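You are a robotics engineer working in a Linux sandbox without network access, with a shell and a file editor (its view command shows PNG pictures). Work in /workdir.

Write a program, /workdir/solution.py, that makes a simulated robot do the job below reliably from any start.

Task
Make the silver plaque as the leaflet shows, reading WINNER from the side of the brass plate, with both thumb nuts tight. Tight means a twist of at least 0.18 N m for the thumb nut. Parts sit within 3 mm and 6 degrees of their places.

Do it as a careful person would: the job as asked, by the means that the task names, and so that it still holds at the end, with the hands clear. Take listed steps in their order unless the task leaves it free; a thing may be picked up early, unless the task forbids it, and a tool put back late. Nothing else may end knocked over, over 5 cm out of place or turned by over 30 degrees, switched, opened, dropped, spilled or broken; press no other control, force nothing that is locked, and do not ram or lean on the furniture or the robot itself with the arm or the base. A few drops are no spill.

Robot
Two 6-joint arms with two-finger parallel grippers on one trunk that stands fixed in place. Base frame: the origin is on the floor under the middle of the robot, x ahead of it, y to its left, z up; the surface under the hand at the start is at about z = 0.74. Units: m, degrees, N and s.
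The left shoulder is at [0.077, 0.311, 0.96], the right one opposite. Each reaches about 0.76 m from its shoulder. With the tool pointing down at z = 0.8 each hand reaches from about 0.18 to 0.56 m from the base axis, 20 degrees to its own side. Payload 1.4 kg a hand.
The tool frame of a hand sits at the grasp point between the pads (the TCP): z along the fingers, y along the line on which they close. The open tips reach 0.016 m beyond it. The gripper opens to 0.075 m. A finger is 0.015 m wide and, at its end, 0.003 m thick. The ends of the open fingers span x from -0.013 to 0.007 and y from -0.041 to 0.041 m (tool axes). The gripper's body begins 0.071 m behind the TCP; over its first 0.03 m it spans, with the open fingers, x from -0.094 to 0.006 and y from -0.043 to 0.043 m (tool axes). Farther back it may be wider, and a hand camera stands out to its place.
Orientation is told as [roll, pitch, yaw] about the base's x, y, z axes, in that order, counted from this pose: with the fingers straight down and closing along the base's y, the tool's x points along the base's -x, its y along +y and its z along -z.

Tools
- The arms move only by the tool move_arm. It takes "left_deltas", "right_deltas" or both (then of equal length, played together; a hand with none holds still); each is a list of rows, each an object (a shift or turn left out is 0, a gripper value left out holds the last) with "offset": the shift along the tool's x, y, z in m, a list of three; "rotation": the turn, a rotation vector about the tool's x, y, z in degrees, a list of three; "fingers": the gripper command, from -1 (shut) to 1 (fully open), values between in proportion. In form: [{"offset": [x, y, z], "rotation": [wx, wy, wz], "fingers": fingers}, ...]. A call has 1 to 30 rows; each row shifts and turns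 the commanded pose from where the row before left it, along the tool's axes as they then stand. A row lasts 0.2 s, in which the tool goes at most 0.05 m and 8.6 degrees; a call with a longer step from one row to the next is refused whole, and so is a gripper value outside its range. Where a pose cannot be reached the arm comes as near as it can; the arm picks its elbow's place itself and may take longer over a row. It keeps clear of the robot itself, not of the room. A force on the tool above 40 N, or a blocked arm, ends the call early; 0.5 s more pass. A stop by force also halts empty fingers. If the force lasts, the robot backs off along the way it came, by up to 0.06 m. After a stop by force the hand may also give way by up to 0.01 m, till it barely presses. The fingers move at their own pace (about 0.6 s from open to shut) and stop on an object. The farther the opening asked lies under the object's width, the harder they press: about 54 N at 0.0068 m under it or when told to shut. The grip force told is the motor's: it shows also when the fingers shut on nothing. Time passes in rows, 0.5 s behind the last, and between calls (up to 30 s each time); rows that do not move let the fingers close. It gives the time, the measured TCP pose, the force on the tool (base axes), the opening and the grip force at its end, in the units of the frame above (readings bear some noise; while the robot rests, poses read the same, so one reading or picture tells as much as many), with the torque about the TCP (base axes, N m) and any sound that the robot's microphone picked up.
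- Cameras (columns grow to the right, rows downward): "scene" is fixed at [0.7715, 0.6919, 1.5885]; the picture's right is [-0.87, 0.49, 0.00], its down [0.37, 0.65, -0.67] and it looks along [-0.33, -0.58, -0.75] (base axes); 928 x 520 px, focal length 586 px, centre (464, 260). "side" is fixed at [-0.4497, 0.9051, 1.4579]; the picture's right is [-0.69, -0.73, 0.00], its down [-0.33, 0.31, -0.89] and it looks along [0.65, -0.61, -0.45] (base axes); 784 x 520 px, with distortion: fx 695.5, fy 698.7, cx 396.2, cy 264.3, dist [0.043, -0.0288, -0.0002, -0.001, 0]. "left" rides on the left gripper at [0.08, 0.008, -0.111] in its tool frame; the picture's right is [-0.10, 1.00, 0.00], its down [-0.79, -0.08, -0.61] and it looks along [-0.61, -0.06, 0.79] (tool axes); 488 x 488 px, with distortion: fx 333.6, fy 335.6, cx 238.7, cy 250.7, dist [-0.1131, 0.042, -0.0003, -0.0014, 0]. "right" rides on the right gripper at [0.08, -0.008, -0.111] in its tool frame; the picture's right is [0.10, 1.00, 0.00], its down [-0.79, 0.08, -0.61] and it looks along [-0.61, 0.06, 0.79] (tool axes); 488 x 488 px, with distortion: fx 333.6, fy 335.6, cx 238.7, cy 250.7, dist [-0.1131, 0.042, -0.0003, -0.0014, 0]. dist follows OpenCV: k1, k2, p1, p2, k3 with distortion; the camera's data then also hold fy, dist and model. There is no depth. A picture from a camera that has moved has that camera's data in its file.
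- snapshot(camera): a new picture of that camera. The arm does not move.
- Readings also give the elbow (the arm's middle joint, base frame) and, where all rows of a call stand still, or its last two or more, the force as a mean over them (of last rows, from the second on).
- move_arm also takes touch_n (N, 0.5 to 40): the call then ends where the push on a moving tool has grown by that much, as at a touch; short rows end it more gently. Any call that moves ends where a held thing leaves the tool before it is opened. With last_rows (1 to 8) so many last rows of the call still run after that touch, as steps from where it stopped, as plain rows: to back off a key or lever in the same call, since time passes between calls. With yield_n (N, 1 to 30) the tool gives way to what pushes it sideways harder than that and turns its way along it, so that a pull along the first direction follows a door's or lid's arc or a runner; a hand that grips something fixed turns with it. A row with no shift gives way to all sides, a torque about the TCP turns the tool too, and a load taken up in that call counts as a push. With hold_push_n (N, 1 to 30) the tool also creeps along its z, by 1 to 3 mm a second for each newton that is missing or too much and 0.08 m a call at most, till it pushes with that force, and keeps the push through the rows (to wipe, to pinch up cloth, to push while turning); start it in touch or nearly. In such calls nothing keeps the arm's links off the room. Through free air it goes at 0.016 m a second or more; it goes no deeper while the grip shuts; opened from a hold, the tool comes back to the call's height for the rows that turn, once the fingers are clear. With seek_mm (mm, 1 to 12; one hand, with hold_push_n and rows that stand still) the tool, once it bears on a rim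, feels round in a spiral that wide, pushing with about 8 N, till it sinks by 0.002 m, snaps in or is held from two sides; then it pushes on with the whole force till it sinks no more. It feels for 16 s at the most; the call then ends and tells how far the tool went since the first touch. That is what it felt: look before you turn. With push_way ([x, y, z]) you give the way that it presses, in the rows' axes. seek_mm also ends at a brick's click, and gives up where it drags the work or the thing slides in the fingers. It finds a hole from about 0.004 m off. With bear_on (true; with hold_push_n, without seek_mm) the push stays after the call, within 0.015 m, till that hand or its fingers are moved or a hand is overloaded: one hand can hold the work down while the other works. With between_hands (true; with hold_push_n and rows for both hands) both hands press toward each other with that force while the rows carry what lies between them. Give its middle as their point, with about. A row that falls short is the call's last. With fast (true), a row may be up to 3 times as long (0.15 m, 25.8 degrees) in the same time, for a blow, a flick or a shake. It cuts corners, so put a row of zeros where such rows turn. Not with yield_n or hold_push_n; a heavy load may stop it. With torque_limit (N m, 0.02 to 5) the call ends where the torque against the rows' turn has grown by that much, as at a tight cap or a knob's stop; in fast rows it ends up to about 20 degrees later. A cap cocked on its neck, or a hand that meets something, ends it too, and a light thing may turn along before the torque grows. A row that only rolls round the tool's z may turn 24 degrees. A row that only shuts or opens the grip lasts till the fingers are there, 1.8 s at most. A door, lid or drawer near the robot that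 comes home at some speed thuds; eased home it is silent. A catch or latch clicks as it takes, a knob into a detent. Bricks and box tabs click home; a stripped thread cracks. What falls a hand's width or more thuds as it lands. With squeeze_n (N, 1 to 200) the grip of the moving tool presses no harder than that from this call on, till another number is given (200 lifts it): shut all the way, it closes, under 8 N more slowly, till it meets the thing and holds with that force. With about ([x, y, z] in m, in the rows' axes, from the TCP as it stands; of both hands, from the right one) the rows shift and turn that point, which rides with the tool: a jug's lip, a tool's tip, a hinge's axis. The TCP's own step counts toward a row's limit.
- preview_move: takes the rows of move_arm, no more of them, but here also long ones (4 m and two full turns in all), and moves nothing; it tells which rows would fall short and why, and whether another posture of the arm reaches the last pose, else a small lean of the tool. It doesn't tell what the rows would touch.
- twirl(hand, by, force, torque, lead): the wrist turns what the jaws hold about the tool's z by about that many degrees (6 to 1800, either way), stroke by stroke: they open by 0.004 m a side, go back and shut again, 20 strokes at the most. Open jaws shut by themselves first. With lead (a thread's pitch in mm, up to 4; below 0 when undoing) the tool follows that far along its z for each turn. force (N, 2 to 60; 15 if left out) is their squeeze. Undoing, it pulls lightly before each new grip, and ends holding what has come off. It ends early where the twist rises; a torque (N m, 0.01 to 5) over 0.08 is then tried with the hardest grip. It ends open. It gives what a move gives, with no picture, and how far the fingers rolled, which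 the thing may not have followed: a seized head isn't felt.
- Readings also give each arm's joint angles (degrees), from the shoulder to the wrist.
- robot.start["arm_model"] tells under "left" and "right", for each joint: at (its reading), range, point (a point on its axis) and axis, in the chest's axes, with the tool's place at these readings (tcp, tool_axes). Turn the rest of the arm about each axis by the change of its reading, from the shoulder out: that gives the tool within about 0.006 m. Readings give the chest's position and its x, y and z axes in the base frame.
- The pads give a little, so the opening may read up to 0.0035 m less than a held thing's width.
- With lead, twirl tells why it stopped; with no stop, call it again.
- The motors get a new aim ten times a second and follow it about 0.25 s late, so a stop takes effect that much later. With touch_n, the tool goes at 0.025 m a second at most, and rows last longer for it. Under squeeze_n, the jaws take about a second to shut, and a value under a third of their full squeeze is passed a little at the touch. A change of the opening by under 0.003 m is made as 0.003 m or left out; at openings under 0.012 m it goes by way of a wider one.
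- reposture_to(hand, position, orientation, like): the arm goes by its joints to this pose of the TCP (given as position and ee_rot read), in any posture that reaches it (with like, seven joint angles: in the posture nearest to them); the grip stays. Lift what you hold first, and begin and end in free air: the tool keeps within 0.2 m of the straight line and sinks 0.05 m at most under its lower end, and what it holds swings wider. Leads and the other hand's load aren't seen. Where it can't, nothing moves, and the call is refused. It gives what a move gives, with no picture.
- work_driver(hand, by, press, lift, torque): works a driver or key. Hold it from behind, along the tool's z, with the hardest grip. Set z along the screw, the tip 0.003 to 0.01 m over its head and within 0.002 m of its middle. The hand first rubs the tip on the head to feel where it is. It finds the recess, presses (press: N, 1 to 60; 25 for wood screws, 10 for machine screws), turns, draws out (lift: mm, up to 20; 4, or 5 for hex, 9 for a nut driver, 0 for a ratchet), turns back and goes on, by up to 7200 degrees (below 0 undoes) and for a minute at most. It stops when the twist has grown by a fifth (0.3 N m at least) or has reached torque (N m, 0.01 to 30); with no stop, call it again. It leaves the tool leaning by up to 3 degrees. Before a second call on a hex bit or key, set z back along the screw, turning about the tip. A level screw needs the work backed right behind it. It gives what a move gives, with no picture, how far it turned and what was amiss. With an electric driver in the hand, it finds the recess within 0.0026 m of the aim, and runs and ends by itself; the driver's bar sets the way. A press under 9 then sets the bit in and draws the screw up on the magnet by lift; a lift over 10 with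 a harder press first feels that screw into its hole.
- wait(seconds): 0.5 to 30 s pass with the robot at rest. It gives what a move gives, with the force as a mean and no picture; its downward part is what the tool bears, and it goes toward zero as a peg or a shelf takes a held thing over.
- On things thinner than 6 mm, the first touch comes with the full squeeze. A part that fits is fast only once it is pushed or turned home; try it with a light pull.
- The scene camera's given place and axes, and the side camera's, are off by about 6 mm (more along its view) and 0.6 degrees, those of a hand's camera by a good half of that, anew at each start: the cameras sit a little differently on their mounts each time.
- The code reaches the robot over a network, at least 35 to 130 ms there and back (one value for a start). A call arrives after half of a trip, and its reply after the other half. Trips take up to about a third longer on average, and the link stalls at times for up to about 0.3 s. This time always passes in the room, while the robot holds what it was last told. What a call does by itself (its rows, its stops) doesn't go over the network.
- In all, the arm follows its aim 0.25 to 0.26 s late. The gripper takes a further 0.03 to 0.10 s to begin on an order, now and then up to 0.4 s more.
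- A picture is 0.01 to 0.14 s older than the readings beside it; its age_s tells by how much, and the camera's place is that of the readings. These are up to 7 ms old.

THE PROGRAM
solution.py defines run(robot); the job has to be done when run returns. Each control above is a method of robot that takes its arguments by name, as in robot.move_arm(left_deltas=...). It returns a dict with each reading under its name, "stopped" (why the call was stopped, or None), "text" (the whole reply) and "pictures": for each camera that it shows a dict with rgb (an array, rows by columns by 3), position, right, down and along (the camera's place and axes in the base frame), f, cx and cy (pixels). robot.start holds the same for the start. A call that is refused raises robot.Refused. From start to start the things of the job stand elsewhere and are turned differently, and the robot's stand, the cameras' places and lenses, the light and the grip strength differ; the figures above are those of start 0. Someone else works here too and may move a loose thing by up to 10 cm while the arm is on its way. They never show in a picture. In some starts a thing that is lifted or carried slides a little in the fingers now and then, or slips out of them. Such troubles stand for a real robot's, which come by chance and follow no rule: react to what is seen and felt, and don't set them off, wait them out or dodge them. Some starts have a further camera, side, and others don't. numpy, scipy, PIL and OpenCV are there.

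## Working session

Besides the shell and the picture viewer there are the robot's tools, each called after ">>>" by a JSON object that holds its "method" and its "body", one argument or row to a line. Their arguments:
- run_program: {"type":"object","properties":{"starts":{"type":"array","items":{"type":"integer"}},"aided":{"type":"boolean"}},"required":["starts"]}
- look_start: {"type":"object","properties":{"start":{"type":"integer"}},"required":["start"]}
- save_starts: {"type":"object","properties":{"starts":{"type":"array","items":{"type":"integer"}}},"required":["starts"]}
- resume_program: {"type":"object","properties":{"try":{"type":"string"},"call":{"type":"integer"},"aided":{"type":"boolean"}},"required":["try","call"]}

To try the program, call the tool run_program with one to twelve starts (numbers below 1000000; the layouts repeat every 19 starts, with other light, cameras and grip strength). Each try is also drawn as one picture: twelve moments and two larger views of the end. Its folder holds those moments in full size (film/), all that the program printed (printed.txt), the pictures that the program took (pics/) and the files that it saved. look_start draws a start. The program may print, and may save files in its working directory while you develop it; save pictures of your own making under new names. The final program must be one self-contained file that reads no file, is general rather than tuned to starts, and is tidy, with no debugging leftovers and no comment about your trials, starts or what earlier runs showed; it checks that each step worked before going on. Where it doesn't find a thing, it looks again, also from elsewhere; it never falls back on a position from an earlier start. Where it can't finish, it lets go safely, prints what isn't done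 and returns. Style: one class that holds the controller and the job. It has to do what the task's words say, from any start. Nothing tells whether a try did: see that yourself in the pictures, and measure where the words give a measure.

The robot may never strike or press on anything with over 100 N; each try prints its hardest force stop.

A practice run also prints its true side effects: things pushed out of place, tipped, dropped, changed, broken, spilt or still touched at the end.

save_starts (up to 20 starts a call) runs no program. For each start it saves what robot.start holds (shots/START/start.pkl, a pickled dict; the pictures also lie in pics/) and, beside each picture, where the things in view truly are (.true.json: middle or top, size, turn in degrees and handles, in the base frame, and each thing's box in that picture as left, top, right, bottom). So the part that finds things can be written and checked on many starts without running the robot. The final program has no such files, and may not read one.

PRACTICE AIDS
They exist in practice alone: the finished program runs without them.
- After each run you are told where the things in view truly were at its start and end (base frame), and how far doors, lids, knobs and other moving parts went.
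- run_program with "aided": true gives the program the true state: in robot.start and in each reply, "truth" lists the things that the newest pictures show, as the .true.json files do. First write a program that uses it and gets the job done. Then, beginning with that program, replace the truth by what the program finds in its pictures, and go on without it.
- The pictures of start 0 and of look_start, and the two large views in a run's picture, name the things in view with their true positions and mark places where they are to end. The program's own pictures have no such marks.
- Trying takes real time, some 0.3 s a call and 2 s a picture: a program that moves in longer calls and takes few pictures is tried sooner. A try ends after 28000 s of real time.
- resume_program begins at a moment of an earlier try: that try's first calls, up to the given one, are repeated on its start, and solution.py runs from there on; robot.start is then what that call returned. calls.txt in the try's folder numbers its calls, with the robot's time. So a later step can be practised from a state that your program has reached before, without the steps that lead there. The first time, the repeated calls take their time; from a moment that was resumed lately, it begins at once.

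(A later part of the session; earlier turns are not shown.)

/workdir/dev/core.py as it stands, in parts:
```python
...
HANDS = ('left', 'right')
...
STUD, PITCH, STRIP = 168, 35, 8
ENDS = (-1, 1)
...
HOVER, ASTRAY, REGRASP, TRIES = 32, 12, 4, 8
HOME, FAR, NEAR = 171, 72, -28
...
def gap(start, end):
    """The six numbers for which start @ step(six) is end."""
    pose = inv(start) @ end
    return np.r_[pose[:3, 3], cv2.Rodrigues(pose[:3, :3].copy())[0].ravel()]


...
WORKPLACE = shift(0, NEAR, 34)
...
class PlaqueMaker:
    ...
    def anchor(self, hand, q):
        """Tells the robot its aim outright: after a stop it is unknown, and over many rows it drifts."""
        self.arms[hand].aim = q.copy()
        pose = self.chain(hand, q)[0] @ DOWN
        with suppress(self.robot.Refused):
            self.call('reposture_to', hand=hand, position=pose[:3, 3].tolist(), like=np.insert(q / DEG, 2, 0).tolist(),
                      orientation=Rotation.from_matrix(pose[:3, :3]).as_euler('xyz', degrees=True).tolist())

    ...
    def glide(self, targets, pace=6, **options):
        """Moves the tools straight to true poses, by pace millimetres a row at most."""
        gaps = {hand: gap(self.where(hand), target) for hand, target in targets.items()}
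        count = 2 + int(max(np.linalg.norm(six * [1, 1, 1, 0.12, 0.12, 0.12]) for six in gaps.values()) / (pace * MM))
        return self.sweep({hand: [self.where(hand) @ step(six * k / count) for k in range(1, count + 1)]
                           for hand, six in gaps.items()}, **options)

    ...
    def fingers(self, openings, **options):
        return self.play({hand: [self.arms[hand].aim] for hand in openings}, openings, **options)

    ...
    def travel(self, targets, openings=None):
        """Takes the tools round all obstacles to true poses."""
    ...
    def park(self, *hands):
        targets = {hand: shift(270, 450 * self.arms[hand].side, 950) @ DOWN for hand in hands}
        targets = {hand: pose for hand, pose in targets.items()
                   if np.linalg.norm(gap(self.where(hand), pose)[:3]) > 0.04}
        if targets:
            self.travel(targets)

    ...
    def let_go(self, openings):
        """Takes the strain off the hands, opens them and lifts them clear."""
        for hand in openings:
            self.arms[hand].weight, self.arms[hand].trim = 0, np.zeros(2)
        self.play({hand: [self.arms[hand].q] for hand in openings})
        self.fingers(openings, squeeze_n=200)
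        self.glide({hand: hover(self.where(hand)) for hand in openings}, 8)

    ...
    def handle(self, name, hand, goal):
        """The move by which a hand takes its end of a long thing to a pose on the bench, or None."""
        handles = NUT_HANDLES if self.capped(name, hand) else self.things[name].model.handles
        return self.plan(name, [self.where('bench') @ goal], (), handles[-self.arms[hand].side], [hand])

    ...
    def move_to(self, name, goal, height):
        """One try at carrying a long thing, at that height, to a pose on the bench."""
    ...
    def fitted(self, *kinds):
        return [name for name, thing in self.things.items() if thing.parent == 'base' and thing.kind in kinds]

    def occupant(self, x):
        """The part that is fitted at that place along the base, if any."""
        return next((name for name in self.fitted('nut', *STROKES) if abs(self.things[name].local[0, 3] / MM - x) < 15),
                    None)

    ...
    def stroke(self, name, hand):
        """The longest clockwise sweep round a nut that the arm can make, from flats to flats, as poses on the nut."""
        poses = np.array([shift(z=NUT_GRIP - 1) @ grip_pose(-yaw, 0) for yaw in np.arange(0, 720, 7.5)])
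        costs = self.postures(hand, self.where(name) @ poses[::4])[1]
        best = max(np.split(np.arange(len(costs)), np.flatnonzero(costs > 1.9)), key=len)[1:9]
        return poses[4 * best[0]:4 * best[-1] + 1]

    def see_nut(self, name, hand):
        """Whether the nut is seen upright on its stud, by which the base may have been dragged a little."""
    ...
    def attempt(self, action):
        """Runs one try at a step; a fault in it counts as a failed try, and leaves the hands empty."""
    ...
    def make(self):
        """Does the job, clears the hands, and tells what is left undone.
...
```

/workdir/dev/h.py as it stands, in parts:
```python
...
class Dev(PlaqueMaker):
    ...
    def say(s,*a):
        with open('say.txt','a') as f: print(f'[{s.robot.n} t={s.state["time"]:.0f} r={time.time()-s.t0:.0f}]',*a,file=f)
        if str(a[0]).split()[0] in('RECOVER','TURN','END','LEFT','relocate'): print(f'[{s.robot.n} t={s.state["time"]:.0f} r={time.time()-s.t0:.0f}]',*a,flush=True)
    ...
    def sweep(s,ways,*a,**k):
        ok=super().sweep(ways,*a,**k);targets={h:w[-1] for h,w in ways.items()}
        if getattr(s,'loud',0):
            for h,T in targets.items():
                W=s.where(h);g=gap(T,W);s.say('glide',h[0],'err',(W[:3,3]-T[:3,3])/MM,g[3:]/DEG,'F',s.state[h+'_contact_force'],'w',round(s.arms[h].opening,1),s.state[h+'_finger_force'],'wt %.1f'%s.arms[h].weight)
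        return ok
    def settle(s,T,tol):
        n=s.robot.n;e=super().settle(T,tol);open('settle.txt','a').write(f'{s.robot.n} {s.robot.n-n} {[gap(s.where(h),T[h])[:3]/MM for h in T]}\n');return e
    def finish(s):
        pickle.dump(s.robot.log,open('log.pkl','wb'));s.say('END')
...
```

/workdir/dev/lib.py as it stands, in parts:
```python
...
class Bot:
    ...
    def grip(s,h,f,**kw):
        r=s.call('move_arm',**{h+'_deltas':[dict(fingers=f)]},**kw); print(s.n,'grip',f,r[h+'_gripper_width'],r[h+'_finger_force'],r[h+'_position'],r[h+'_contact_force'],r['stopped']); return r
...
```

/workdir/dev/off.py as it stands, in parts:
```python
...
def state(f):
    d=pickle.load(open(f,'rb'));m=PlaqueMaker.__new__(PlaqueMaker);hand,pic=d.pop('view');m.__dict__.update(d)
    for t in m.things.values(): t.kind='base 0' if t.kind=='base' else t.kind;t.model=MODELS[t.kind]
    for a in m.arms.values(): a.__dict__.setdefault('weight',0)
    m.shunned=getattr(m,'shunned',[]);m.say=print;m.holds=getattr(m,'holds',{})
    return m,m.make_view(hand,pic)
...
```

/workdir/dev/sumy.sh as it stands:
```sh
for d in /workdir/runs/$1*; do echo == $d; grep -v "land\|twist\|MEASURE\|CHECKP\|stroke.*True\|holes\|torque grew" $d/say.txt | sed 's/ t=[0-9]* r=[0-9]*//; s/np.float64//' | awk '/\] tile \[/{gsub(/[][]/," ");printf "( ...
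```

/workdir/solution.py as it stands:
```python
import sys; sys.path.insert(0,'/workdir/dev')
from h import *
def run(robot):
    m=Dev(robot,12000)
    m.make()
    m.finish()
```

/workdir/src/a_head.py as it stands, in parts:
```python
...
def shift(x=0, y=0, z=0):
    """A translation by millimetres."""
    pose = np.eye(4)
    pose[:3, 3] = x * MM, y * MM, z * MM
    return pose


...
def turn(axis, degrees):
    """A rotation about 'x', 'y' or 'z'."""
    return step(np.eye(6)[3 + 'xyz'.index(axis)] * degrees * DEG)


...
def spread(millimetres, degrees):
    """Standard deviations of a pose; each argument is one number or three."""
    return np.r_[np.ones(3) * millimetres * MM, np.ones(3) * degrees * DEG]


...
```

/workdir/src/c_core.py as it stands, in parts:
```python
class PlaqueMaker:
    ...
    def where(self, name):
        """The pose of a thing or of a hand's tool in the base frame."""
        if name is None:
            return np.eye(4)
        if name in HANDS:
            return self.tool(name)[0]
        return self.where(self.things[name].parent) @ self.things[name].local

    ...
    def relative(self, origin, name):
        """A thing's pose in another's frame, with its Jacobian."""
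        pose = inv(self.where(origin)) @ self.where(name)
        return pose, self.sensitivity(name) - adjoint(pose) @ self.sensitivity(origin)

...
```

```bash
cd /workdir; for d in runs/033* runs/032_start20[0-2]; do echo $d $(ls $d | wc -l) $(ls $d/dbg | wc -l); done; ls runs/033_start216 runs/032_start207; cp tmp/final.py solution.py; sed -n 75,395p solution.py
```

```text
runs/033_start202 1 0
runs/033_start205 1 0
runs/033_start206 1 0
runs/033_start208 1 0
runs/033_start209 1 0
runs/033_start210 1 0
runs/033_start211 1 0
runs/033_start212 1 0
runs/033_start213 1 0
runs/033_start214 1 0
runs/033_start215 1 0
runs/033_start216 1 0
runs/032_start200 27 239
runs/032_start201 27 238
runs/032_start202 12 88
runs/032_start207:
calls.txt
ck_127.pkl
ck_148.pkl
ck_17.pkl
ck_339.pkl
ck_39.pkl
ck_439.pkl
ck_461.pkl
ck_494.pkl
ck_527.pkl
ck_55.pkl
ck_578.pkl
ck_613.pkl
ck_642.pkl
ck_676.pkl
ck_695.pkl
ck_700.pkl
ck_72.pkl
ck_721.pkl
ck_726.pkl
ck_98.pkl
dbg
printed.txt
say.txt
settle.txt
solution.py
watchdog.txt

runs/033_start216:
dbg
    return shift(*pose[:2, 3] / MM, height) @ turn('z', np.arctan2(pose[1, 0], pose[0, 0]) / DEG)


def adjoint(pose):
    """Maps a small step of a frame to that of a frame fixed to it at pose."""
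    matrix = np.zeros((6, 6))
    matrix[:3, :3] = matrix[3:, 3:] = pose[:3, :3].T
    matrix[:3, 3:] = pose[:3, :3].T @ np.cross(np.eye(3), pose[:3, 3]).T
    return matrix


def spread(millimetres, degrees):
    """Standard deviations of a pose; each argument is one number or three."""
    return np.r_[np.ones(3) * millimetres * MM, np.ones(3) * degrees * DEG]


def turned(sigma, pose):
    """The covariance, in a pose's own axes, of deviations along its parent's axes."""
    axes = np.kron(np.eye(2), pose[:3, :3])
    return axes.T * sigma ** 2 @ axes


def carry(pose, points):
    return points @ np.swapaxes(pose[..., :3, :3], -1, -2) + pose[..., None, :3, 3]


def unit(vectors):
    return vectors / (np.linalg.norm(vectors, axis=-1, keepdims=True) + 1e-12)


def tilt_of(pose):
    """The angle in degrees between a pose's z and that of its parent."""
    return np.arccos(np.clip(pose[..., 2, 2], -1, 1)) / DEG


def hover(tool):
    """The tool's pose as nearly straight above this one as its jaws allow."""
    return tool @ shift(*unit(tool[2, :3] * [1, 0, 1]) * HOVER)


def lookup(image, pixels):
    """The image's values at an array of pixel positions."""
    pixels = np.asarray(pixels, np.float32)
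    rows = pixels.reshape(-1, pixels.shape[-2], 2)
    values = cv2.remap(image, rows, None, cv2.INTER_LINEAR, borderMode=cv2.BORDER_REPLICATE)
    return values.reshape(pixels.shape[:-1] + image.shape[2:])


def oblong(length, width, x=0, y=0, radius=0):
    corners = np.array([[1, -1], [1, 1], [-1, 1], [-1, -1]]) * [length / 2 - radius, width / 2 - radius]
    if radius:
        angles = (np.arange(4)[:, None] + np.linspace(-1, 0, 4)) * np.pi / 2
        corners = corners[:, None] + radius * np.stack([np.cos(angles), np.sin(angles)], -1)
    return corners.reshape(-1, 2) + [x, y]


def circle(radius, x=0, sides=16):
    """A polygon whose sides touch the circle."""
    angles = np.arange(sides) * 2 * np.pi / sides
    return radius / np.cos(np.pi / sides) * np.c_[np.cos(angles), np.sin(angles)] + [x, 0]


def edge(start, end, colour, spacing=3, seen=(0, 0, 0), unseen=(0, 0, 0), radius=0):
    """Samples of a straight edge that has the colour on its left.

    A row holds point, direction, the normal of a face that has to be seen, that of
    one that has to be unseen, the radius to which the edge is rounded, and colour.
    """
    start, end = np.array(start, float), np.array(end, float)
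    count = max(1, round(np.linalg.norm(end - start) / spacing))
    return np.array([[*(start + (end - start) * (k + 0.5) / count) * MM, *unit(end - start),
                      *seen, *unseen, radius * MM, colour] for k in range(count)])


def rim(outline, z, colour, spacing=3, hole=False, facing=1, radius=0):
    """Samples round a level face; a rounded rim shows only against what is behind it."""
    points = np.c_[outline, np.full(len(outline), z)][::-facing if hole else facing]
    return np.vstack([
        edge(a, b, colour, spacing, (0, 0, facing), np.cross(unit(b - a), (0, 0, bool(radius))), radius)
        for a, b in zip(points, np.roll(points, -1, 0))])


def flanks(outline, height):
    """Samples round the upright faces of a block, for views that show little of its top."""
    samples = []
    for a, b in zip(outline, np.roll(outline, -1, 0)):
        corners = [(*a, 0), (*b, 0), (*b, height), (*a, height)]
        normal = np.cross(unit(np.r_[b - a, 0]), (0, 0, 1))
        samples += [edge(corners[k - 1], corners[k], ANY, 2.5, normal, (0, 0, 1) - normal) for k in range(4)]
    return np.vstack(samples)


def barrel(x, radius, bottom, top, colour):
    """Samples of both outlines of an upright cylinder."""
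    ends = [(x, 0, bottom), (x, 0, top)]
    return np.vstack([edge(*ends[::way], colour, 2, radius=radius) for way in (1, -1)])


def solid(corners):
    """The convex hull of the corners, as ten planes with outward normals."""
    planes = np.unique(ConvexHull(np.array(corners) * MM).equations.round(6), axis=0)
    return np.vstack([planes, np.tile([0, 0, 0, -1.0], (10 - len(planes), 1))])


def prism(outline, bottom, top):
    return solid([(x, y, z) for x, y in outline for z in (bottom, top)])


def cloud(outline, bottom, top, count=1):
    """Points round the lower and upper face of a prism."""
    ring = np.vstack([np.linspace(a, b, count, endpoint=False) for a, b in zip(outline, np.roll(outline, -1, 0))])
    return np.array([(x, y, z) for x, y in ring for z in (bottom, top)]) * MM


def model(edges=(), solids=(), **more):
    return SimpleNamespace(edges=np.vstack([np.zeros((0, 14)), *edges]),
                           solids=np.array(solids).reshape(-1, 10, 4), **more)


STROKES = {
    'W': [[(-9, 10), (-4.5, -10), (0, 4), (4.5, -10), (9, 10)]],
    'I': [[(0, -10), (0, 10)], [(-4, 10), (4, 10)], [(-4, -10), (4, -10)]],
    'N': [[(-7, -10), (-7, 10), (7, -10), (7, 10)]],
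    'E': [[(7, 10), (-6, 10), (-6, -10), (7, -10)], [(-6, 0), (4, 0)]],
    'R': [[(-6.5, -10), (-6.5, 10), (3, 10), (6.5, 7.5), (6.5, 2.5), (3, 0), (-6.5, 0)], [(0.5, 0), (7, -10)]],
    'T': [[(-8, 10), (8, 10)], [(0, 10), (0, -10)]],
    'L': [[(-6, 10), (-6, -10), (7, -10)]],
    'star': [],
    'blank': [],
}
TILE_GRID = np.array(list(product(np.linspace(-11, 11, 19), np.linspace(-13, 13, 23), [20]))) * MM
# Height, rear edge, front edge and thickness of a finger, from its tip to its root.
FINGER = np.array([(16, -7.5, 3, 2.5), (7, -14, 7, 4.2), (-12, -25, 8.5, 7.5), (-51, -70, 11.5, 24),
                   (-71, -90, 12, 24)])
TIP_CORNERS = np.array([(-7.5, 0, 16), (3, 0, 16)]) * MM
PALM = [(oblong(106, 112, -41), -111, -69), (oblong(84, 84, -44.5), -200, -111), (oblong(23, 44, 79.5), -135, -112)]


def grip_pose(yaw, tilt):
    """The tool's pose with the middle of its pads at the origin; at zero it points down and closes along y."""
    return turn('z', yaw) @ turn('y', -tilt) @ DOWN @ shift(3, 0, -11)


def low_grip(x, height, yaw, tilt):
    """A grip whose lowest fingertip corner is at that height."""
    pose = grip_pose(yaw, tilt)
    return shift(x, 0, height) @ shift(z=-carry(pose, TIP_CORNERS)[:, 2].min() / MM) @ pose


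def grasps(cases):
    """Gathers cases of the tool's pose, the width, a cost, and the further cost of fitting the part when held so."""
    return SimpleNamespace(**dict(zip(('poses', 'widths', 'costs', 'fitting'), map(np.array, zip(*cases)))))


def all_round(widths, height):
    """Grasps from every side of a small part, for its width at each yaw."""
    tilts = (*range(-140, 141, 10), -160, -135, -125, -55, -45, 45, 55, 125, 135, 160, 180)
    return [(shift(z=height) @ grip_pose(yaw, tilt), width, min(abs(tilt), 60) / 40, np.inf)
            for yaw, width in widths.items() for tilt in tilts]


def tile_grasps():
    """Grasps of a tile: high ones to fit it with, and some across its corners for when its faces are out of reach."""
    return grasps([
        *all_round({0: 30, 90: 26, 180: 30, 270: 26}, 13),
        *((low_grip(0, 8.5 + abs(tilt) / 15, yaw, tilt), 30, 0.1 + abs(tilt) / 40, (tilt / 9) ** 2)
          for yaw in (0, 180) for tilt in range(-30, 31, 5)),
        *((shift(z=13.5) @ grip_pose(yaw + skew, tilt), 39.5, 6 + abs(skew) / 8, np.inf)
          for yaw in (41, 139, 221, 319) for skew in (-8, 0, 8) for tilt in (40, 45, 50, 52, 54, 55))])


def nut_grasps():
    """Grasps from every side of a nut; from its side, it is held more safely the deeper it sits between the pads."""
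    cases = []
    for pose, width, cost, _ in all_round(dict.fromkeys(range(0, 360, 30), 27), NUT_GRIP):
        sideways = abs(pose[2, 2]) < 0.8
        cases.append((pose, width, cost + 3 * sideways, np.inf if cost else 0))
        cases += [(shift(z=3) @ pose @ shift(z=depth), width, cost + 2 - depth / 2, np.inf)
                  for depth in (2, 4) if sideways]
    return grasps(cases)


def post_grasps(x, height, width):
    """Grasps of an upright round part of the base."""
    return grasps((low_grip(x, height, yaw, tilt), width, abs(tilt) / 60, 0)
                  for yaw in range(0, 360, 10) for tilt in range(-50, 51, 5))


def cheapest_way(costs, ends):
    """The (place, grasp) at each pick and each set-down on the way from place 0 to one of the ends, and its cost."""
    ahead = np.full(len(costs), np.inf, np.float32)
    ahead[ends] = 0
    onward = costs[ends].min(0)
    for _ in range(4):
        ahead[ends.stop:] = REGRASP + (costs[ends.stop:] + onward).min(1)
        onward = (costs + ahead[:, None]).min(0)
    way, place, total = [], 0, (costs[0] + onward).min()
    while np.isfinite(total) and not ends.start <= place < ends.stop:
        grasp = (costs[place] + onward).argmin()
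        way += [(place, grasp), ((costs[:, grasp] + ahead).argmin(), grasp)]
        place = way[-1][0]
    return way, total


def tile_model(kind):
    """A blue tile with a raised sign, and the sign's pattern on TILE_GRID; 'blank' is one whose sign is unknown."""
    image = np.zeros((400, 400), np.uint8)
    for stroke in STROKES[kind]:
        cv2.polylines(image, [np.int32(np.round(np.array(stroke) * 10 + 200))], False, 1, 42)
    if kind == 'star':
        points = circle(1, sides=12)[:, ::-1] * np.tile([[12.4], [6]], (6, 1))
        cv2.fillPoly(image, [np.int32(np.round(points * 10 + 200))], 1)
    body = oblong(26, 30)
    edges = [rim(body, 16, BLUE, 2.5), rim(body, 0, BLUE, 2.5, facing=-1), flanks(body, 16)]
    for contour in cv2.findContours(image, cv2.RETR_LIST, cv2.CHAIN_APPROX_NONE)[0]:
        outline = cv2.approxPolyDP(contour, 1.5, True)[::-1, 0] / 10 - 20
        edges.append(rim(outline, 20, INK, 2.5))
    pattern = lookup(cv2.GaussianBlur(np.float32(image), (0, 0), 7), TILE_GRID[:, :2] / MM * 10 + 200)
    return model(edges, [prism(body, 0, 16), prism(oblong(21, 24), 16, 20)],
                 points=np.vstack([cloud(body, 0, 16), cloud(oblong(16, 22), 20, 20)[::2]]),
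                 middle=np.array([0, 0, 10 * MM]),
                 rests=[np.eye(4), *(turn(axis, tilt) for axis in 'xy' for tilt in (-90, 90))],
                 pattern=unit(pattern - pattern.mean()), squeeze=20, weight=0.1, grasps=tile_grasps())


def strip_grasps(end, width):
    """Grasps across a strip near one of its ends, with the hand well clear of the middle."""
    cases = [(low_grip(end * x, 1.7, yaw, tilt), width, ((x - 140) / 40) ** 2 + (tilt / 40) ** 2, 0)
             for x in range(90, 151, 10) for yaw in (0, 180) for tilt in range(-45, 46, 5)]
    return grasps(case for case in cases if (end * carry(case[0], PALM_POINTS)[:, 0] > 0.02).all())


def strip_model(length, width, colour, windows, weight):
    edges = [rim(oblong(length, width, radius=5), STRIP, colour, 7)]
    edges += [rim(circle(4.35, x), STRIP, colour, hole=True) for x in (-STUD, STUD)]
    edges += [rim(oblong(27, 31, (k - 3.5) * PITCH), STRIP, colour, 7, hole=True) for k in range(windows)]
    return model(edges, [prism(oblong(length, width), 0, STRIP)], weight=weight,
                 handles={end: strip_grasps(end, width) for end in ENDS})


def base_model(*strips):
    """The base with these strips on it; the origin lies on the wood, midway between the studs."""
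    level = STRIP * len(strips)
    edges = [rim(oblong(381.4, 91.6, y=-14), -4, WOOD, 7, radius=4)]
    foot = np.c_[oblong(381.4, 91.6, y=-14), np.full(4, -18)]
    edges += [edge(a, b, WOOD, 7, np.cross(unit(b - a), (0, 0, 1)), (0, 0, -1), 3.5)
              for a, b in zip(foot, np.roll(foot, -1, 0))]
    edges += [barrel(x, 3.8, level + 2, 24, BRASS) for x in (-STUD, STUD)]
    solids = [prism(oblong(390, 100, y=-14), -22, 0)] + [prism(circle(4, x, 8), 0, 28) for x in (-STUD, STUD)]
    for k, strip in enumerate(strips):
        edges.append(strip.edges + np.eye(14)[2] * k * STRIP * MM)
        solids.append(strip.solids[0] @ shift(z=-k * STRIP))
    return model(edges, solids, weight=8,
                 handles={end: post_grasps(end * STUD, max(3, level + 1.5), 8) for end in ENDS})


def nut_model():
    edges = [rim(circle(13.7, sides=24), 22, ANY), rim(circle(4.2), 22, ANY, hole=True),
             rim(circle(13.7, sides=24), 10, ANY, facing=-1), rim(circle(9), 0, ANY, facing=-1),
             rim(circle(4.2), 0, ANY, hole=True, facing=-1),
             rim(circle(13.7, sides=24), 10, ANY), rim(circle(9), 0, ANY),
             rim(circle(13.7, sides=24), 22, ANY, facing=-1),
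             barrel(0, 13.7, 11, 21, ANY), barrel(0, 9, 1, 9, ANY)]
    return model(edges, [prism(circle(12.8, sides=8), 10, 22), prism(circle(8.4, sides=8), 0, 10)],
                 points=np.vstack([cloud(circle(13.6, sides=12), 10, 22), cloud(circle(9, sides=12), 0, 10)]),
                 middle=np.array([0, 0, 14 * MM]), rests=[turn('y', tilt) for tilt in (0, 90, 180)],
                 squeeze=30, weight=0.4, grasps=nut_grasps())


def finger_points(side, heights, count=2):
    sections = [[np.interp(-z, -FINGER[:, 0], column) for column in FINGER.T] for z in heights]
    return np.array([(x, side * y, z) for z, rear, front, thick in sections
                     for x in np.linspace(rear, front, count) for y in (0, thick)])


def jaws_model():
    """The outlines of the open fingers as the hand's own camera sees them."""
    edges = []
    for side in (-1, 1):
        line = [(-39, 0, -35), (-25, 0, -12), (-14, 0, 7), (-7.5, 0, 16), (3, 0, 16),
                (3, 1.9, 16), (3.3, 3, 14.5), (6, 4.2, 7), (6, 7.5, -12), (6, 17, -35)]
        line = (np.array(line) + [0, OPEN / 2, 0]) * [1, side, 1]
        edges += [edge(a, b, ANY, 2) for a, b in zip(line, line[1:])]
    return model(edges)


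FINGER_POINTS = finger_points(1, (16, 11, 6, 0, -8, -18, -32, -51), 5) * MM
PALM_POINTS = np.vstack([cloud(*part, 4) for part in PALM])
HAND_CORNERS = np.vstack([cloud(oblong(10.5, 32, -2.25), 16, 16)[::2], cloud(*PALM[0], 2)[1::2], cloud(*PALM[2])[1::2]])
TILE_TURNS = np.array(
    [turn('z', yaw) for yaw in range(0, 360, 8)]
    + [turn('z', way) @ turn('x', 24) @ turn('z', yaw) for way in range(0, 360, 45) for yaw in range(0, 360, 10)]
    + [turn('z', way) @ turn('x', 90) @ turn('z', yaw) for way in range(0, 360, 12) for yaw in range(0, 360, 90)])
FLIPS = np.array([np.eye(4), turn('z', 180), shift(z=16) @ turn('x', 180), shift(z=16) @ turn('y', 180)])
NUT_TURNS = np.array([np.eye(4), turn('y', 180)]
                     + [turn('z', way) @ turn('y', tilt) for tilt in (20, 45, 65, 90, 115, 140, 160)
                        for way in range(0, 360, 24 if 30 < tilt < 150 else 45)])
WORKPLACE = shift(0, NEAR, 34)
NUT_HANDLES = {end: post_grasps(end * STUD, 25, 27) for end in ENDS}
SPIRAL = [shift(radius * np.cos(k * np.pi / 3), radius * np.sin(k * np.pi / 3), 4 - k / 5)
          for k, radius in enumerate(np.interp(range(21), (0, 6, 15, 20), (1.5, 4, 4, 0)))]
# A dipped tile's way into the window's corner: inset, height, lean and press, row by row.
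SLIDE = np.vstack([np.linspace((2, -4, 7, 0.5), (-4.5, -4, 7, 0.9), 6),
                   np.linspace((-4, -4, 6, 1), (-3, -6, 0, 1.5), 5),
                   np.linspace((-2, -7, 0, 1.5), (0, -8, 0, 1.5), 3)])
SLACK = spread(0.5, 0.12)
# How far outside its true place an edge shows, and how unsure it is, in pixels and by colour.
EDGE_BLOOM = np.array([0.2, 0.27, 0, 0.2, 0, 0, 0])
EDGE_NOISE = np.array([0.3, 0.3, 0.3, 0.3, 0.5, 0.8, 0.3])
MODELS = {kind: tile_model(kind) for kind in STROKES}
MODELS.update(
    nut=nut_model(), jaws=jaws_model(), camera=model(),
    backing=strip_model(376, 58, RED, 0, 0.5), window=strip_model(368, 50, SILVER, 8, 0.3),
    rest=model(solids=[prism(bar, 0, 12) for bar in (oblong(12, 150, -147), oblong(12, 150, 147), oblong(294, 12))]),
    mat=model(solids=[prism(oblong(720, 560, y=175), -9, 0), prism(oblong(1800, 800, y=280), -40, -9)]),
    leaflet=model(solids=[solid([(x, y, z) for x in (-212, 212) for y, z in ((252, 0), (445, 268), (460, 0))])]),
    palm=model(solids=[prism(*part) for part in PALM[:2]]), guard=model(solids=[prism(oblong(230, 130), -290, -65)]))
MODELS.update({f'base {count}': base_model(*[MODELS[name] for name in STRIPS[:count]]) for count in range(3)})
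MODELS.update({f'finger {side}': model(solids=[solid(finger_points(side, FINGER[k:k + 2, 0])) for k in range(4)])
               for side in (-1, 1)})
```

```bash
cd /workdir; for f in runs/*/say.txt; do grep -h MEASURE $f | python -c "
import sys
for l in sys.stdin:
    w=l.split('MEASURE')[1].split();v=[int(x.split('/')[0]) for x in w[1:] if x.split('/')[0].lstrip('-').isdigit()];print('$f'[5:-8],w[0],'peak',max(v),'last',v[-5:])
"; done; head -c 900 runs/032_start207/calls.txt; ls start0 start0/pics
```

```text
028_start118 left peak 33 last [4, 4, 11, 7, 5]
028_start118 right peak 34 last [5, 4, 6, 7, 11]
028_start124 left peak 38 last [2, 5, 4, 6, 6]
028_start124 right peak 10 last [5, 4, 2, 6, 6]
028_start141 left peak 33 last [5, 7, 6, 7, 3]
028_start141 right peak 48 last [7, 5, 4, 5, 1]
031_start115 left peak 76 last [70, 65, 71, 66, 76]
031_start115 right peak 8 last [4, 3, 7, 3, 4]
1 2.6 s move_arm
2 2.8 s snapshot
3 2.9 s snapshot
4 7.3 s move_arm
5 11.7 s move_arm
6 11.8 s snapshot
7 16.4 s move_arm
8 16.5 s snapshot
9 19.9 s move_arm
10 20.0 s snapshot
11 24.3 s move_arm
12 29.4 s move_arm
13 29.5 s snapshot
14 32.6 s move_arm
15 32.8 s snapshot
16 36.3 s move_arm
17 36.4 s snapshot
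18 42.8 s move_arm
19 45.0 s move_arm
20 45.1 s snapshot
21 48.4 s move_arm
22 48.5 s snapshot
23 52.2 s move_arm
24 52.3 s snapshot
25 54.1 s move_arm
26 54.2 s snapshot
27 58.7 s move_arm
28 58.8 s snapshot
29 63.0 s move_arm
30 67.4 s move_arm
31 67.5 s snapshot
32 72.4 s move_arm
33 72.5 s snapshot
34 74.5 s move_arm
35 74.6 s snapshot
36 77.1 s move_arm
37 77.2 s snapshot
38 80.0 s move_arm
39 80.1 s snapshot
40 81.3 s reposture_to
41 82.2 s reposture_to
42 87.2 s move_arm
43 87.3 s snapshot
44 87.5 s snapshot
45 89.7 s move_arm
46 91.2 s move_arm
47 93.0 s move_arm
48 97.1 s mostart0:
pics

start0/pics:
000_left.json
000_left.png
000_right.json
000_right.png
000_scene.json
000_scene.png
000_side.json
000_side.pngTraceback (most recent call last):
  File "<string>", line 4, in <module>
    w=l.split('MEASURE')[1].split();v=[int(x.split('/')[0]) for x in w[1:] if x.split('/')[0].lstrip('-').isdigit()];print('runs/023_start102/say.txt'[5:-8],w[0],'peak',max(v),'last',v[-5:])
                                                                                                                                                                         ~~~^^^
ValueError: max() iterable argument is empty
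Traceback (most recent call last):
  File "<string>", line 4, in <module>
    w=l.split('MEASURE')[1].split();v=[int(x.split('/')[0]) for x in w[1:] if x.split('/')[0].lstrip('-').isdigit()];print('runs/023_start103/say.txt'[5:-8],w[0],'peak',max(v),'last',v[-5:])
                                                                                                                                                                         ~~~^^^
ValueError: max() iterable argument is empty
Traceback (most recent call last):
  File "<string>", line 4, in <module>
    w=l.split('MEASURE')[1].split();v=[int(x.split('/')[0]) for x in w[1:] if x.split('/')[0].lstrip('-').isdigit()];print('runs/023_start104/say.txt'[5:-8],w[0],'peak',max(v),'last',v[-5:])
                                                                                                                                                                         ~~~^^^
ValueError: max() iterable argument is empty
Traceback (most recent call last):
  File "<string>", line 4, in <module>
    w=l.split('MEASURE')[1].split();v=[int(x.split('/')[0]) for x in w[1:] if x.split('/')[0].lstrip('-').isdigit()];print('runs/023_start105/say.txt'[5:-8],w[0],'peak',max(v),'last',v[-5:])
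                                                                                                                                                                         ~~~^^^
ValueError: max() iterable argument is empty
Traceback (most recent call last):
  File "<string>", line 4, in <module>
    w=l.split('MEASURE')[1].split();v=[int(x.split('/')[0]) for x in w[1:] if x.split('/')[0].lstrip('-').isdigit()];print('runs/023_start107/say.txt'[5:-8],w[0],'peak',max(v),'last',v[-5:])
                                                                                                                                                                         ~~~^^^
ValueError: max() iterable argument is empty
```

```bash
cd /workdir; cat runs/031_start115/solution.py; cut -c1-420 runs/031_start115/say.txt; for r in 028_start124 028_start141 028_start118 023_start102 023_start103; do echo $r; grep MEASURE runs/$r/say.txt | cut -c1-420; done
```

```text
import sys; sys.path.insert(0,'/workdir/dev')
from h import *
def run(robot):
    m=Dev(robot,2000,resume='/workdir/runs/030_start115/ck_386.pkl')
    measure(m,False,steps=50)
    m.finish()
[443 t=774 r=107] MEASURE left 24/0.4 37/0.4 56/0.4 49/0.4 56/0.4 52/0.4 51/0.4 49/0.4 54/0.4 44/0.4 52/0.4 48/0.4 60/0.4 51/0.4 40/0.4 53/0.4 42/0.4 62/0.4 53/0.4 38/0.4 57/0.4 59/0.4 43/0.4 39/0.4 37/0.4 36/0.4 30/0.6 39/0.6 48/0.6 43/0.6 54/0.6 50/0.6 56/0.6 43/0.6 43/0.6 36/0.6 33/0.6 47/0.6 36/0.6 45/0.6 44/0.6 59/0.6 57/0.6 57/0.6 59/0.6 70/0.6 65/0.6 71/0.6 66/0.6 76/0.6
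[504 t=830 r=147] MEASURE right 3/-25.0 7/-25.0 2/-25.0 4/-25.0 2/-25.0 6/-25.0 8/-25.0 7/-25.0 4/-25.0 1/-25.0 5/-25.0 7/-25.0 6/-25.0 6/-25.0 3/-25.0 2/-25.0 1/-25.0 6/-25.0 7/-25.0 7/-25.0 5/-25.0 7/-25.0 8/-25.0 -1/-25.0 3/-25.0 4/-25.0 7/-25.0 3/-25.0 4/-25.0 0/-25.0 4/-25.0 4/-25.0 5/-25.0 2/-25.0 7/-25.0 2/-25.0 0/-25.0 6/-25.0 6/-25.0 8/-25.0 4/-25.0 1/-25.0 5/-25.0 1/-25.0 6/-25.0 4/-25.0 3/-25.0 7/-25.0 3/-
[507 t=833 r=150] END
028_start124
[901 t=1490 r=1969] MEASURE left 18/0.5 32/0.5 38/0.5 37/0.5 34/0.5 32/0.5 22/0.5 25/0.5 14/0.5 12/0.5 14/0.5 9/0.5 12/0.5 5/0.5 10/0.5 7/0.5 6/0.5 6/0.5 6/0.5 5/0.5 6/0.5 8/0.5 3/0.5 10/0.5 5/0.5 6/0.5 8/0.5 6/0.2 9/0.2 4/0.2 7/0.2 5/0.2 6/0.2 6/0.2 7/0.2 2/0.2 5/0.2 4/0.2 6/0.2 6/0.2
[951 t=1536 r=2067] MEASURE right 5/0.2 7/0.2 6/0.2 3/0.2 3/0.2 7/0.2 7/0.2 5/0.2 6/0.2 2/0.2 6/0.2 8/0.2 5/0.2 8/0.2 3/0.2 2/0.2 7/0.2 5/0.2 3/0.2 6/0.2 8/0.2 9/0.2 6/0.2 6/0.2 2/0.2 8/0.2 6/0.2 10/0.2 4/0.2 8/0.2 1/0.2 3/0.2 2/0.2 5/0.2 4/0.2 5/0.2 4/0.2 2/0.2 6/0.2 6/0.2
028_start141
[934 t=1588 r=2057] MEASURE left 16/0.5 32/0.5 27/0.5 33/0.5 24/0.5 27/0.5 18/0.5 18/0.5 17/0.5 10/0.5 11/0.5 7/0.5 9/0.5 11/0.5 4/0.2 5/0.2 8/0.2 3/0.2 3/0.2 6/0.2 8/0.2 4/0.2 6/0.2 9/0.2 7/0.2 4/0.2 7/0.2 6/0.2 9/0.2 4/0.2 4/0.2 8/0.2 10/0.2 6/0.2 7/0.2 5/0.2 7/0.2 6/0.2 7/0.2 3/0.2
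[987 t=1638 r=2159] MEASURE right 14/1.8 30/1.8 18/1.5 14/1.5 6/1.3 16/1.0 4/0.7 -2/0.5 5/0.5 19/0.2 22/0.2 37/0.2 46/0.2 48/0.2 37/0.2 32/0.2 34/0.2 25/0.2 23/0.2 24/0.2 15/0.2 19/0.2 10/0.2 7/0.2 10/0.2 10/0.2 4/0.2 2/0.2 5/0.2 4/0.2 6/0.2 8/0.2 2/0.2 5/0.2 3/0.2 7/0.2 5/0.2 4/0.2 5/0.2 1/0.2
028_start118
[795 t=1387 r=1822] MEASURE left 24/2.1 32/2.1 33/2.1 25/2.1 20/2.1 20/2.1 19/2.1 8/2.1 7/2.1 8/2.1 9/2.1 11/2.1 8/2.1 10/2.1 1/2.1 5/2.1 4/2.1 8/2.1 7/2.1 9/2.1 10/2.1 3/2.1 7/2.1 8/2.1 5/2.1 7/2.1 1/2.1 3/2.1 5/2.1 6/2.1 7/2.1 7/2.1 5/2.1 13/2.1 9/2.1 4/2.1 4/2.1 11/2.1 7/2.1 5/2.1
[845 t=1435 r=1913] MEASURE right 17/1.4 34/1.4 33/1.4 28/1.4 22/1.4 21/1.4 16/1.4 17/1.4 11/1.2 10/1.2 7/1.2 11/1.2 10/1.2 12/1.2 4/1.2 6/1.2 9/1.2 6/1.2 3/1.2 10/1.2 8/1.1 8/1.1 5/1.1 6/1.1 8/1.1 6/1.1 8/1.1 10/1.0 6/1.0 9/1.0 4/1.0 7/1.0 5/0.6 5/0.6 6/0.6 5/0.5 4/0.3 6/0.3 7/0.3 11/0.3
023_start102
[669 t=1188 r=1477] MEASURE left cw -0.14@1.8 -0.15@1.7 -0.07@2.7 0.01@2.8 0.08@3.3 0.16@3.7 0.16@4.1 0.25@4.5 0.31@4.9 25.2
[689 t=1213 r=1511] MEASURE right ccw 0.11@-1.6 0.19@-1.8 0.10@-2.8 0.01@-3.6 -0.02@-3.9 -0.07@-4.3 -0.10@-4.8 -0.31@-5.1 -0.24@-5.4 25.2
023_start103
[562 t=1024 r=1257] MEASURE left cw 0.11@0.5 0.09@0.7 0.31@0.9 0.19@1.6 0.27@2.3 0.22@3.2 0.25@3.9 0.23@5.1 0.17@5.8 26.9
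[581 t=1049 r=1293] MEASURE right ccw 0.09@-1.7 0.16@-1.6 0.02@-3.0 0.00@-3.2 -0.04@-3.8 -0.06@-4.0 -0.14@-4.6 -0.22@-5.1 -0.25@-5.3 25.3
```

```bash
cd /workdir; for r in 030_start115 028_start124; do echo $r; grep -n "twist\|CHECKPOINT tight\|moved base" runs/$r/say.txt | sed 's/ t=[0-9]* r=[0-9]*//' | awk '/twist/{printf "%s/%s/%s ",$3,$5,$7;next}{print "\n" $0}' | cut -c1-1500; done
```

```text
030_start115

6:[77] moved base [-0.6 -0.7 -0.7  1.2 -0.  -0.4]

20:[146] moved base [ 0.6 -0.1 -0.8 -1.3 -0.1  0. ]
0.19/1.4/1.9 0.22/2.0/3.0 0.25/1.9/4.5 0.22/2.3/5.5 0.23/2.1/7.4 0.23/1.9/8.9 0.24/1.7/10.6 0.22/1.4/12.2 0.28/2.3/13.1 0.24/2.2/14.6 0.25/2.0/16.4 0.22/2.4/17.5 0.29/2.1/19.3 0.21/2.4/20.4 0.30/2.0/22.3 0.25/2.5/23.3 0.26/2.2/25.1 0.29/2.5/26.3 0.31/3.0/27.3 0.31/2.7/29.1 0.27/2.9/30.3 0.39/3.0/31.8 0.34/2.7/33.6 0.32/2.8/34.9 0.32/3.0/36.2 0.42/2.8/37.9 0.33/3.1/39.1 0.38/3.1/40.5 0.36/3.0/42.1 0.33/3.0/43.6 0.38/2.8/45.2 0.41/3.2/46.4 0.49/2.9/48.1 
72:[280] CHECKPOINT tightening the left nut
0.18/-1.7/1.7 0.19/-1.2/3.9 0.13/-1.2/5.2 0.01/-1.0/8.6 -0.07/0.2/12.6 0.07/-0.8/14.9 0.31/-2.2/16.2 0.35/-2.4/17.7 0.47/-2.4/18.9 0.57/-2.9/20.1 
98:[386] CHECKPOINT tightening the right nut

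149:[612] moved base [-1.7 -4.4 -0.3 -0.4 -0.   0.2]
028_start124

8:[77] moved base [  5.4  78.8 -10.1   0.1   0.1  -4. ]

9:[95] moved base [ 1.3 -0.6 -0.3  0.8  0.2 -0.3]

23:[163] moved base [ 0.2 -0.2  0.  -0.2  0.  -0.4]
0.27/1.7/1.6 0.26/2.5/2.5 0.39/2.8/3.5 0.43/3.4/4.6 0.49/3.6/5.8 
48:[273] CHECKPOINT tightening the left nut
0.07/-0.9/2.5 0.08/-0.7/5.8 0.09/-0.4/9.0 0.07/-0.7/11.7 0.02/-0.5/14.8 0.07/-0.5/17.9 0.08/-0.5/20.7 0.03/-0.9/23.4 0.08/-0.5/26.7 0.09/-0.7/29.6 0.09/-0.5/32.8 0.04/-0.3/35.9 0.09/-0.8/38.4 0.04/-0.8/41.4 0.06/-0.5/44.8 0.07/-0.7/47.6 0.08/-0.8/50.5 0.09/-0.8/53.5 0.07/-0.3/57.0 0.04/-0.6/59.7 0.11/-0.4/62.9 0.10/-0.7/65.5 0.06/-1.0/68.3 0.12/-0.7/71.6 0.06/-0.8/74.5 0.06/-0.9/77.3 0.08/-0.8/80.5 
87:[411] CHECKPOINT tightening the right nut NOT

206:[831] moved base [-1.  -0.4 -0.  -0.1 -0.1 -1.6]

210:[854] moved base [ 0.2 -1.2 -0.8  0.1 -0.2 -0.6]
```

```bash
cd /workdir; cat >> dev/h.py <<'EOF'

def measure2(m):
    """dev only: with the base braced, the twist that each nut bears in the undoing direction"""
    print('base at',(gap(shift(0,HOME,24),m.things['base'].local)/spread(1,1)))
    if len(m.fitted('nut'))<2 or not any(m.move_to('base',WORKPLACE,50) for _ in range(3)): return
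    for end,hand in zip(ENDS,HANDS):
        brace=m.handle('base',HANDS[hand=='left'],m.things['base'].local)
        if not(brace and m.grip('base',[brace],15)): print('no brace');continue
        name=m.occupant(end*STUD);poses=m.stroke(name,hand);pose=poses[min(12,len(poses)-1)];arm=m.arms[hand]
        m.anchor(hand,arm.aim)
        m.travel({hand:shift(z=HOVER)@m.where(name)@pose},{hand:52});m.see_nut(name,hand)
        m.glide({hand:m.where(name)@pose});m.settle({hand:m.where(name)@pose},1.5)
        m.fingers({hand:0},squeeze_n=200);m.anchor(hand,arm.q)
        nut,hold=m.where(name),m.relative(name,hand)[0];out=[]
        for k in range(1,17):
            m.sweep({hand:[nut@turn('z',1.2*k)@hold]},press=1)
            out.append(round(-100*m.state[f'{hand}_torque'][2]))
            if np.mean(out[-2:])>45: break
        m.say('MEASURE',hand,*out,'w',round(arm.opening,1));print('MEASURE',hand,*out,'w',round(arm.opening,1))
        m.let_go({hand:52,brace.hand:brace.release})
    m.park(*HANDS)
EOF
cat > tmp/devsol.py <<'EOF'
import sys; sys.path.insert(0,'/workdir/dev')
from h import *
def run(robot):
    m=Dev(robot,12000)
    m.make()
    m.attempt(lambda:measure2(m))
    m.finish()
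EOF
cp tmp/devsol.py solution.py; python -c "import solution"
```

```text
(no output)
```

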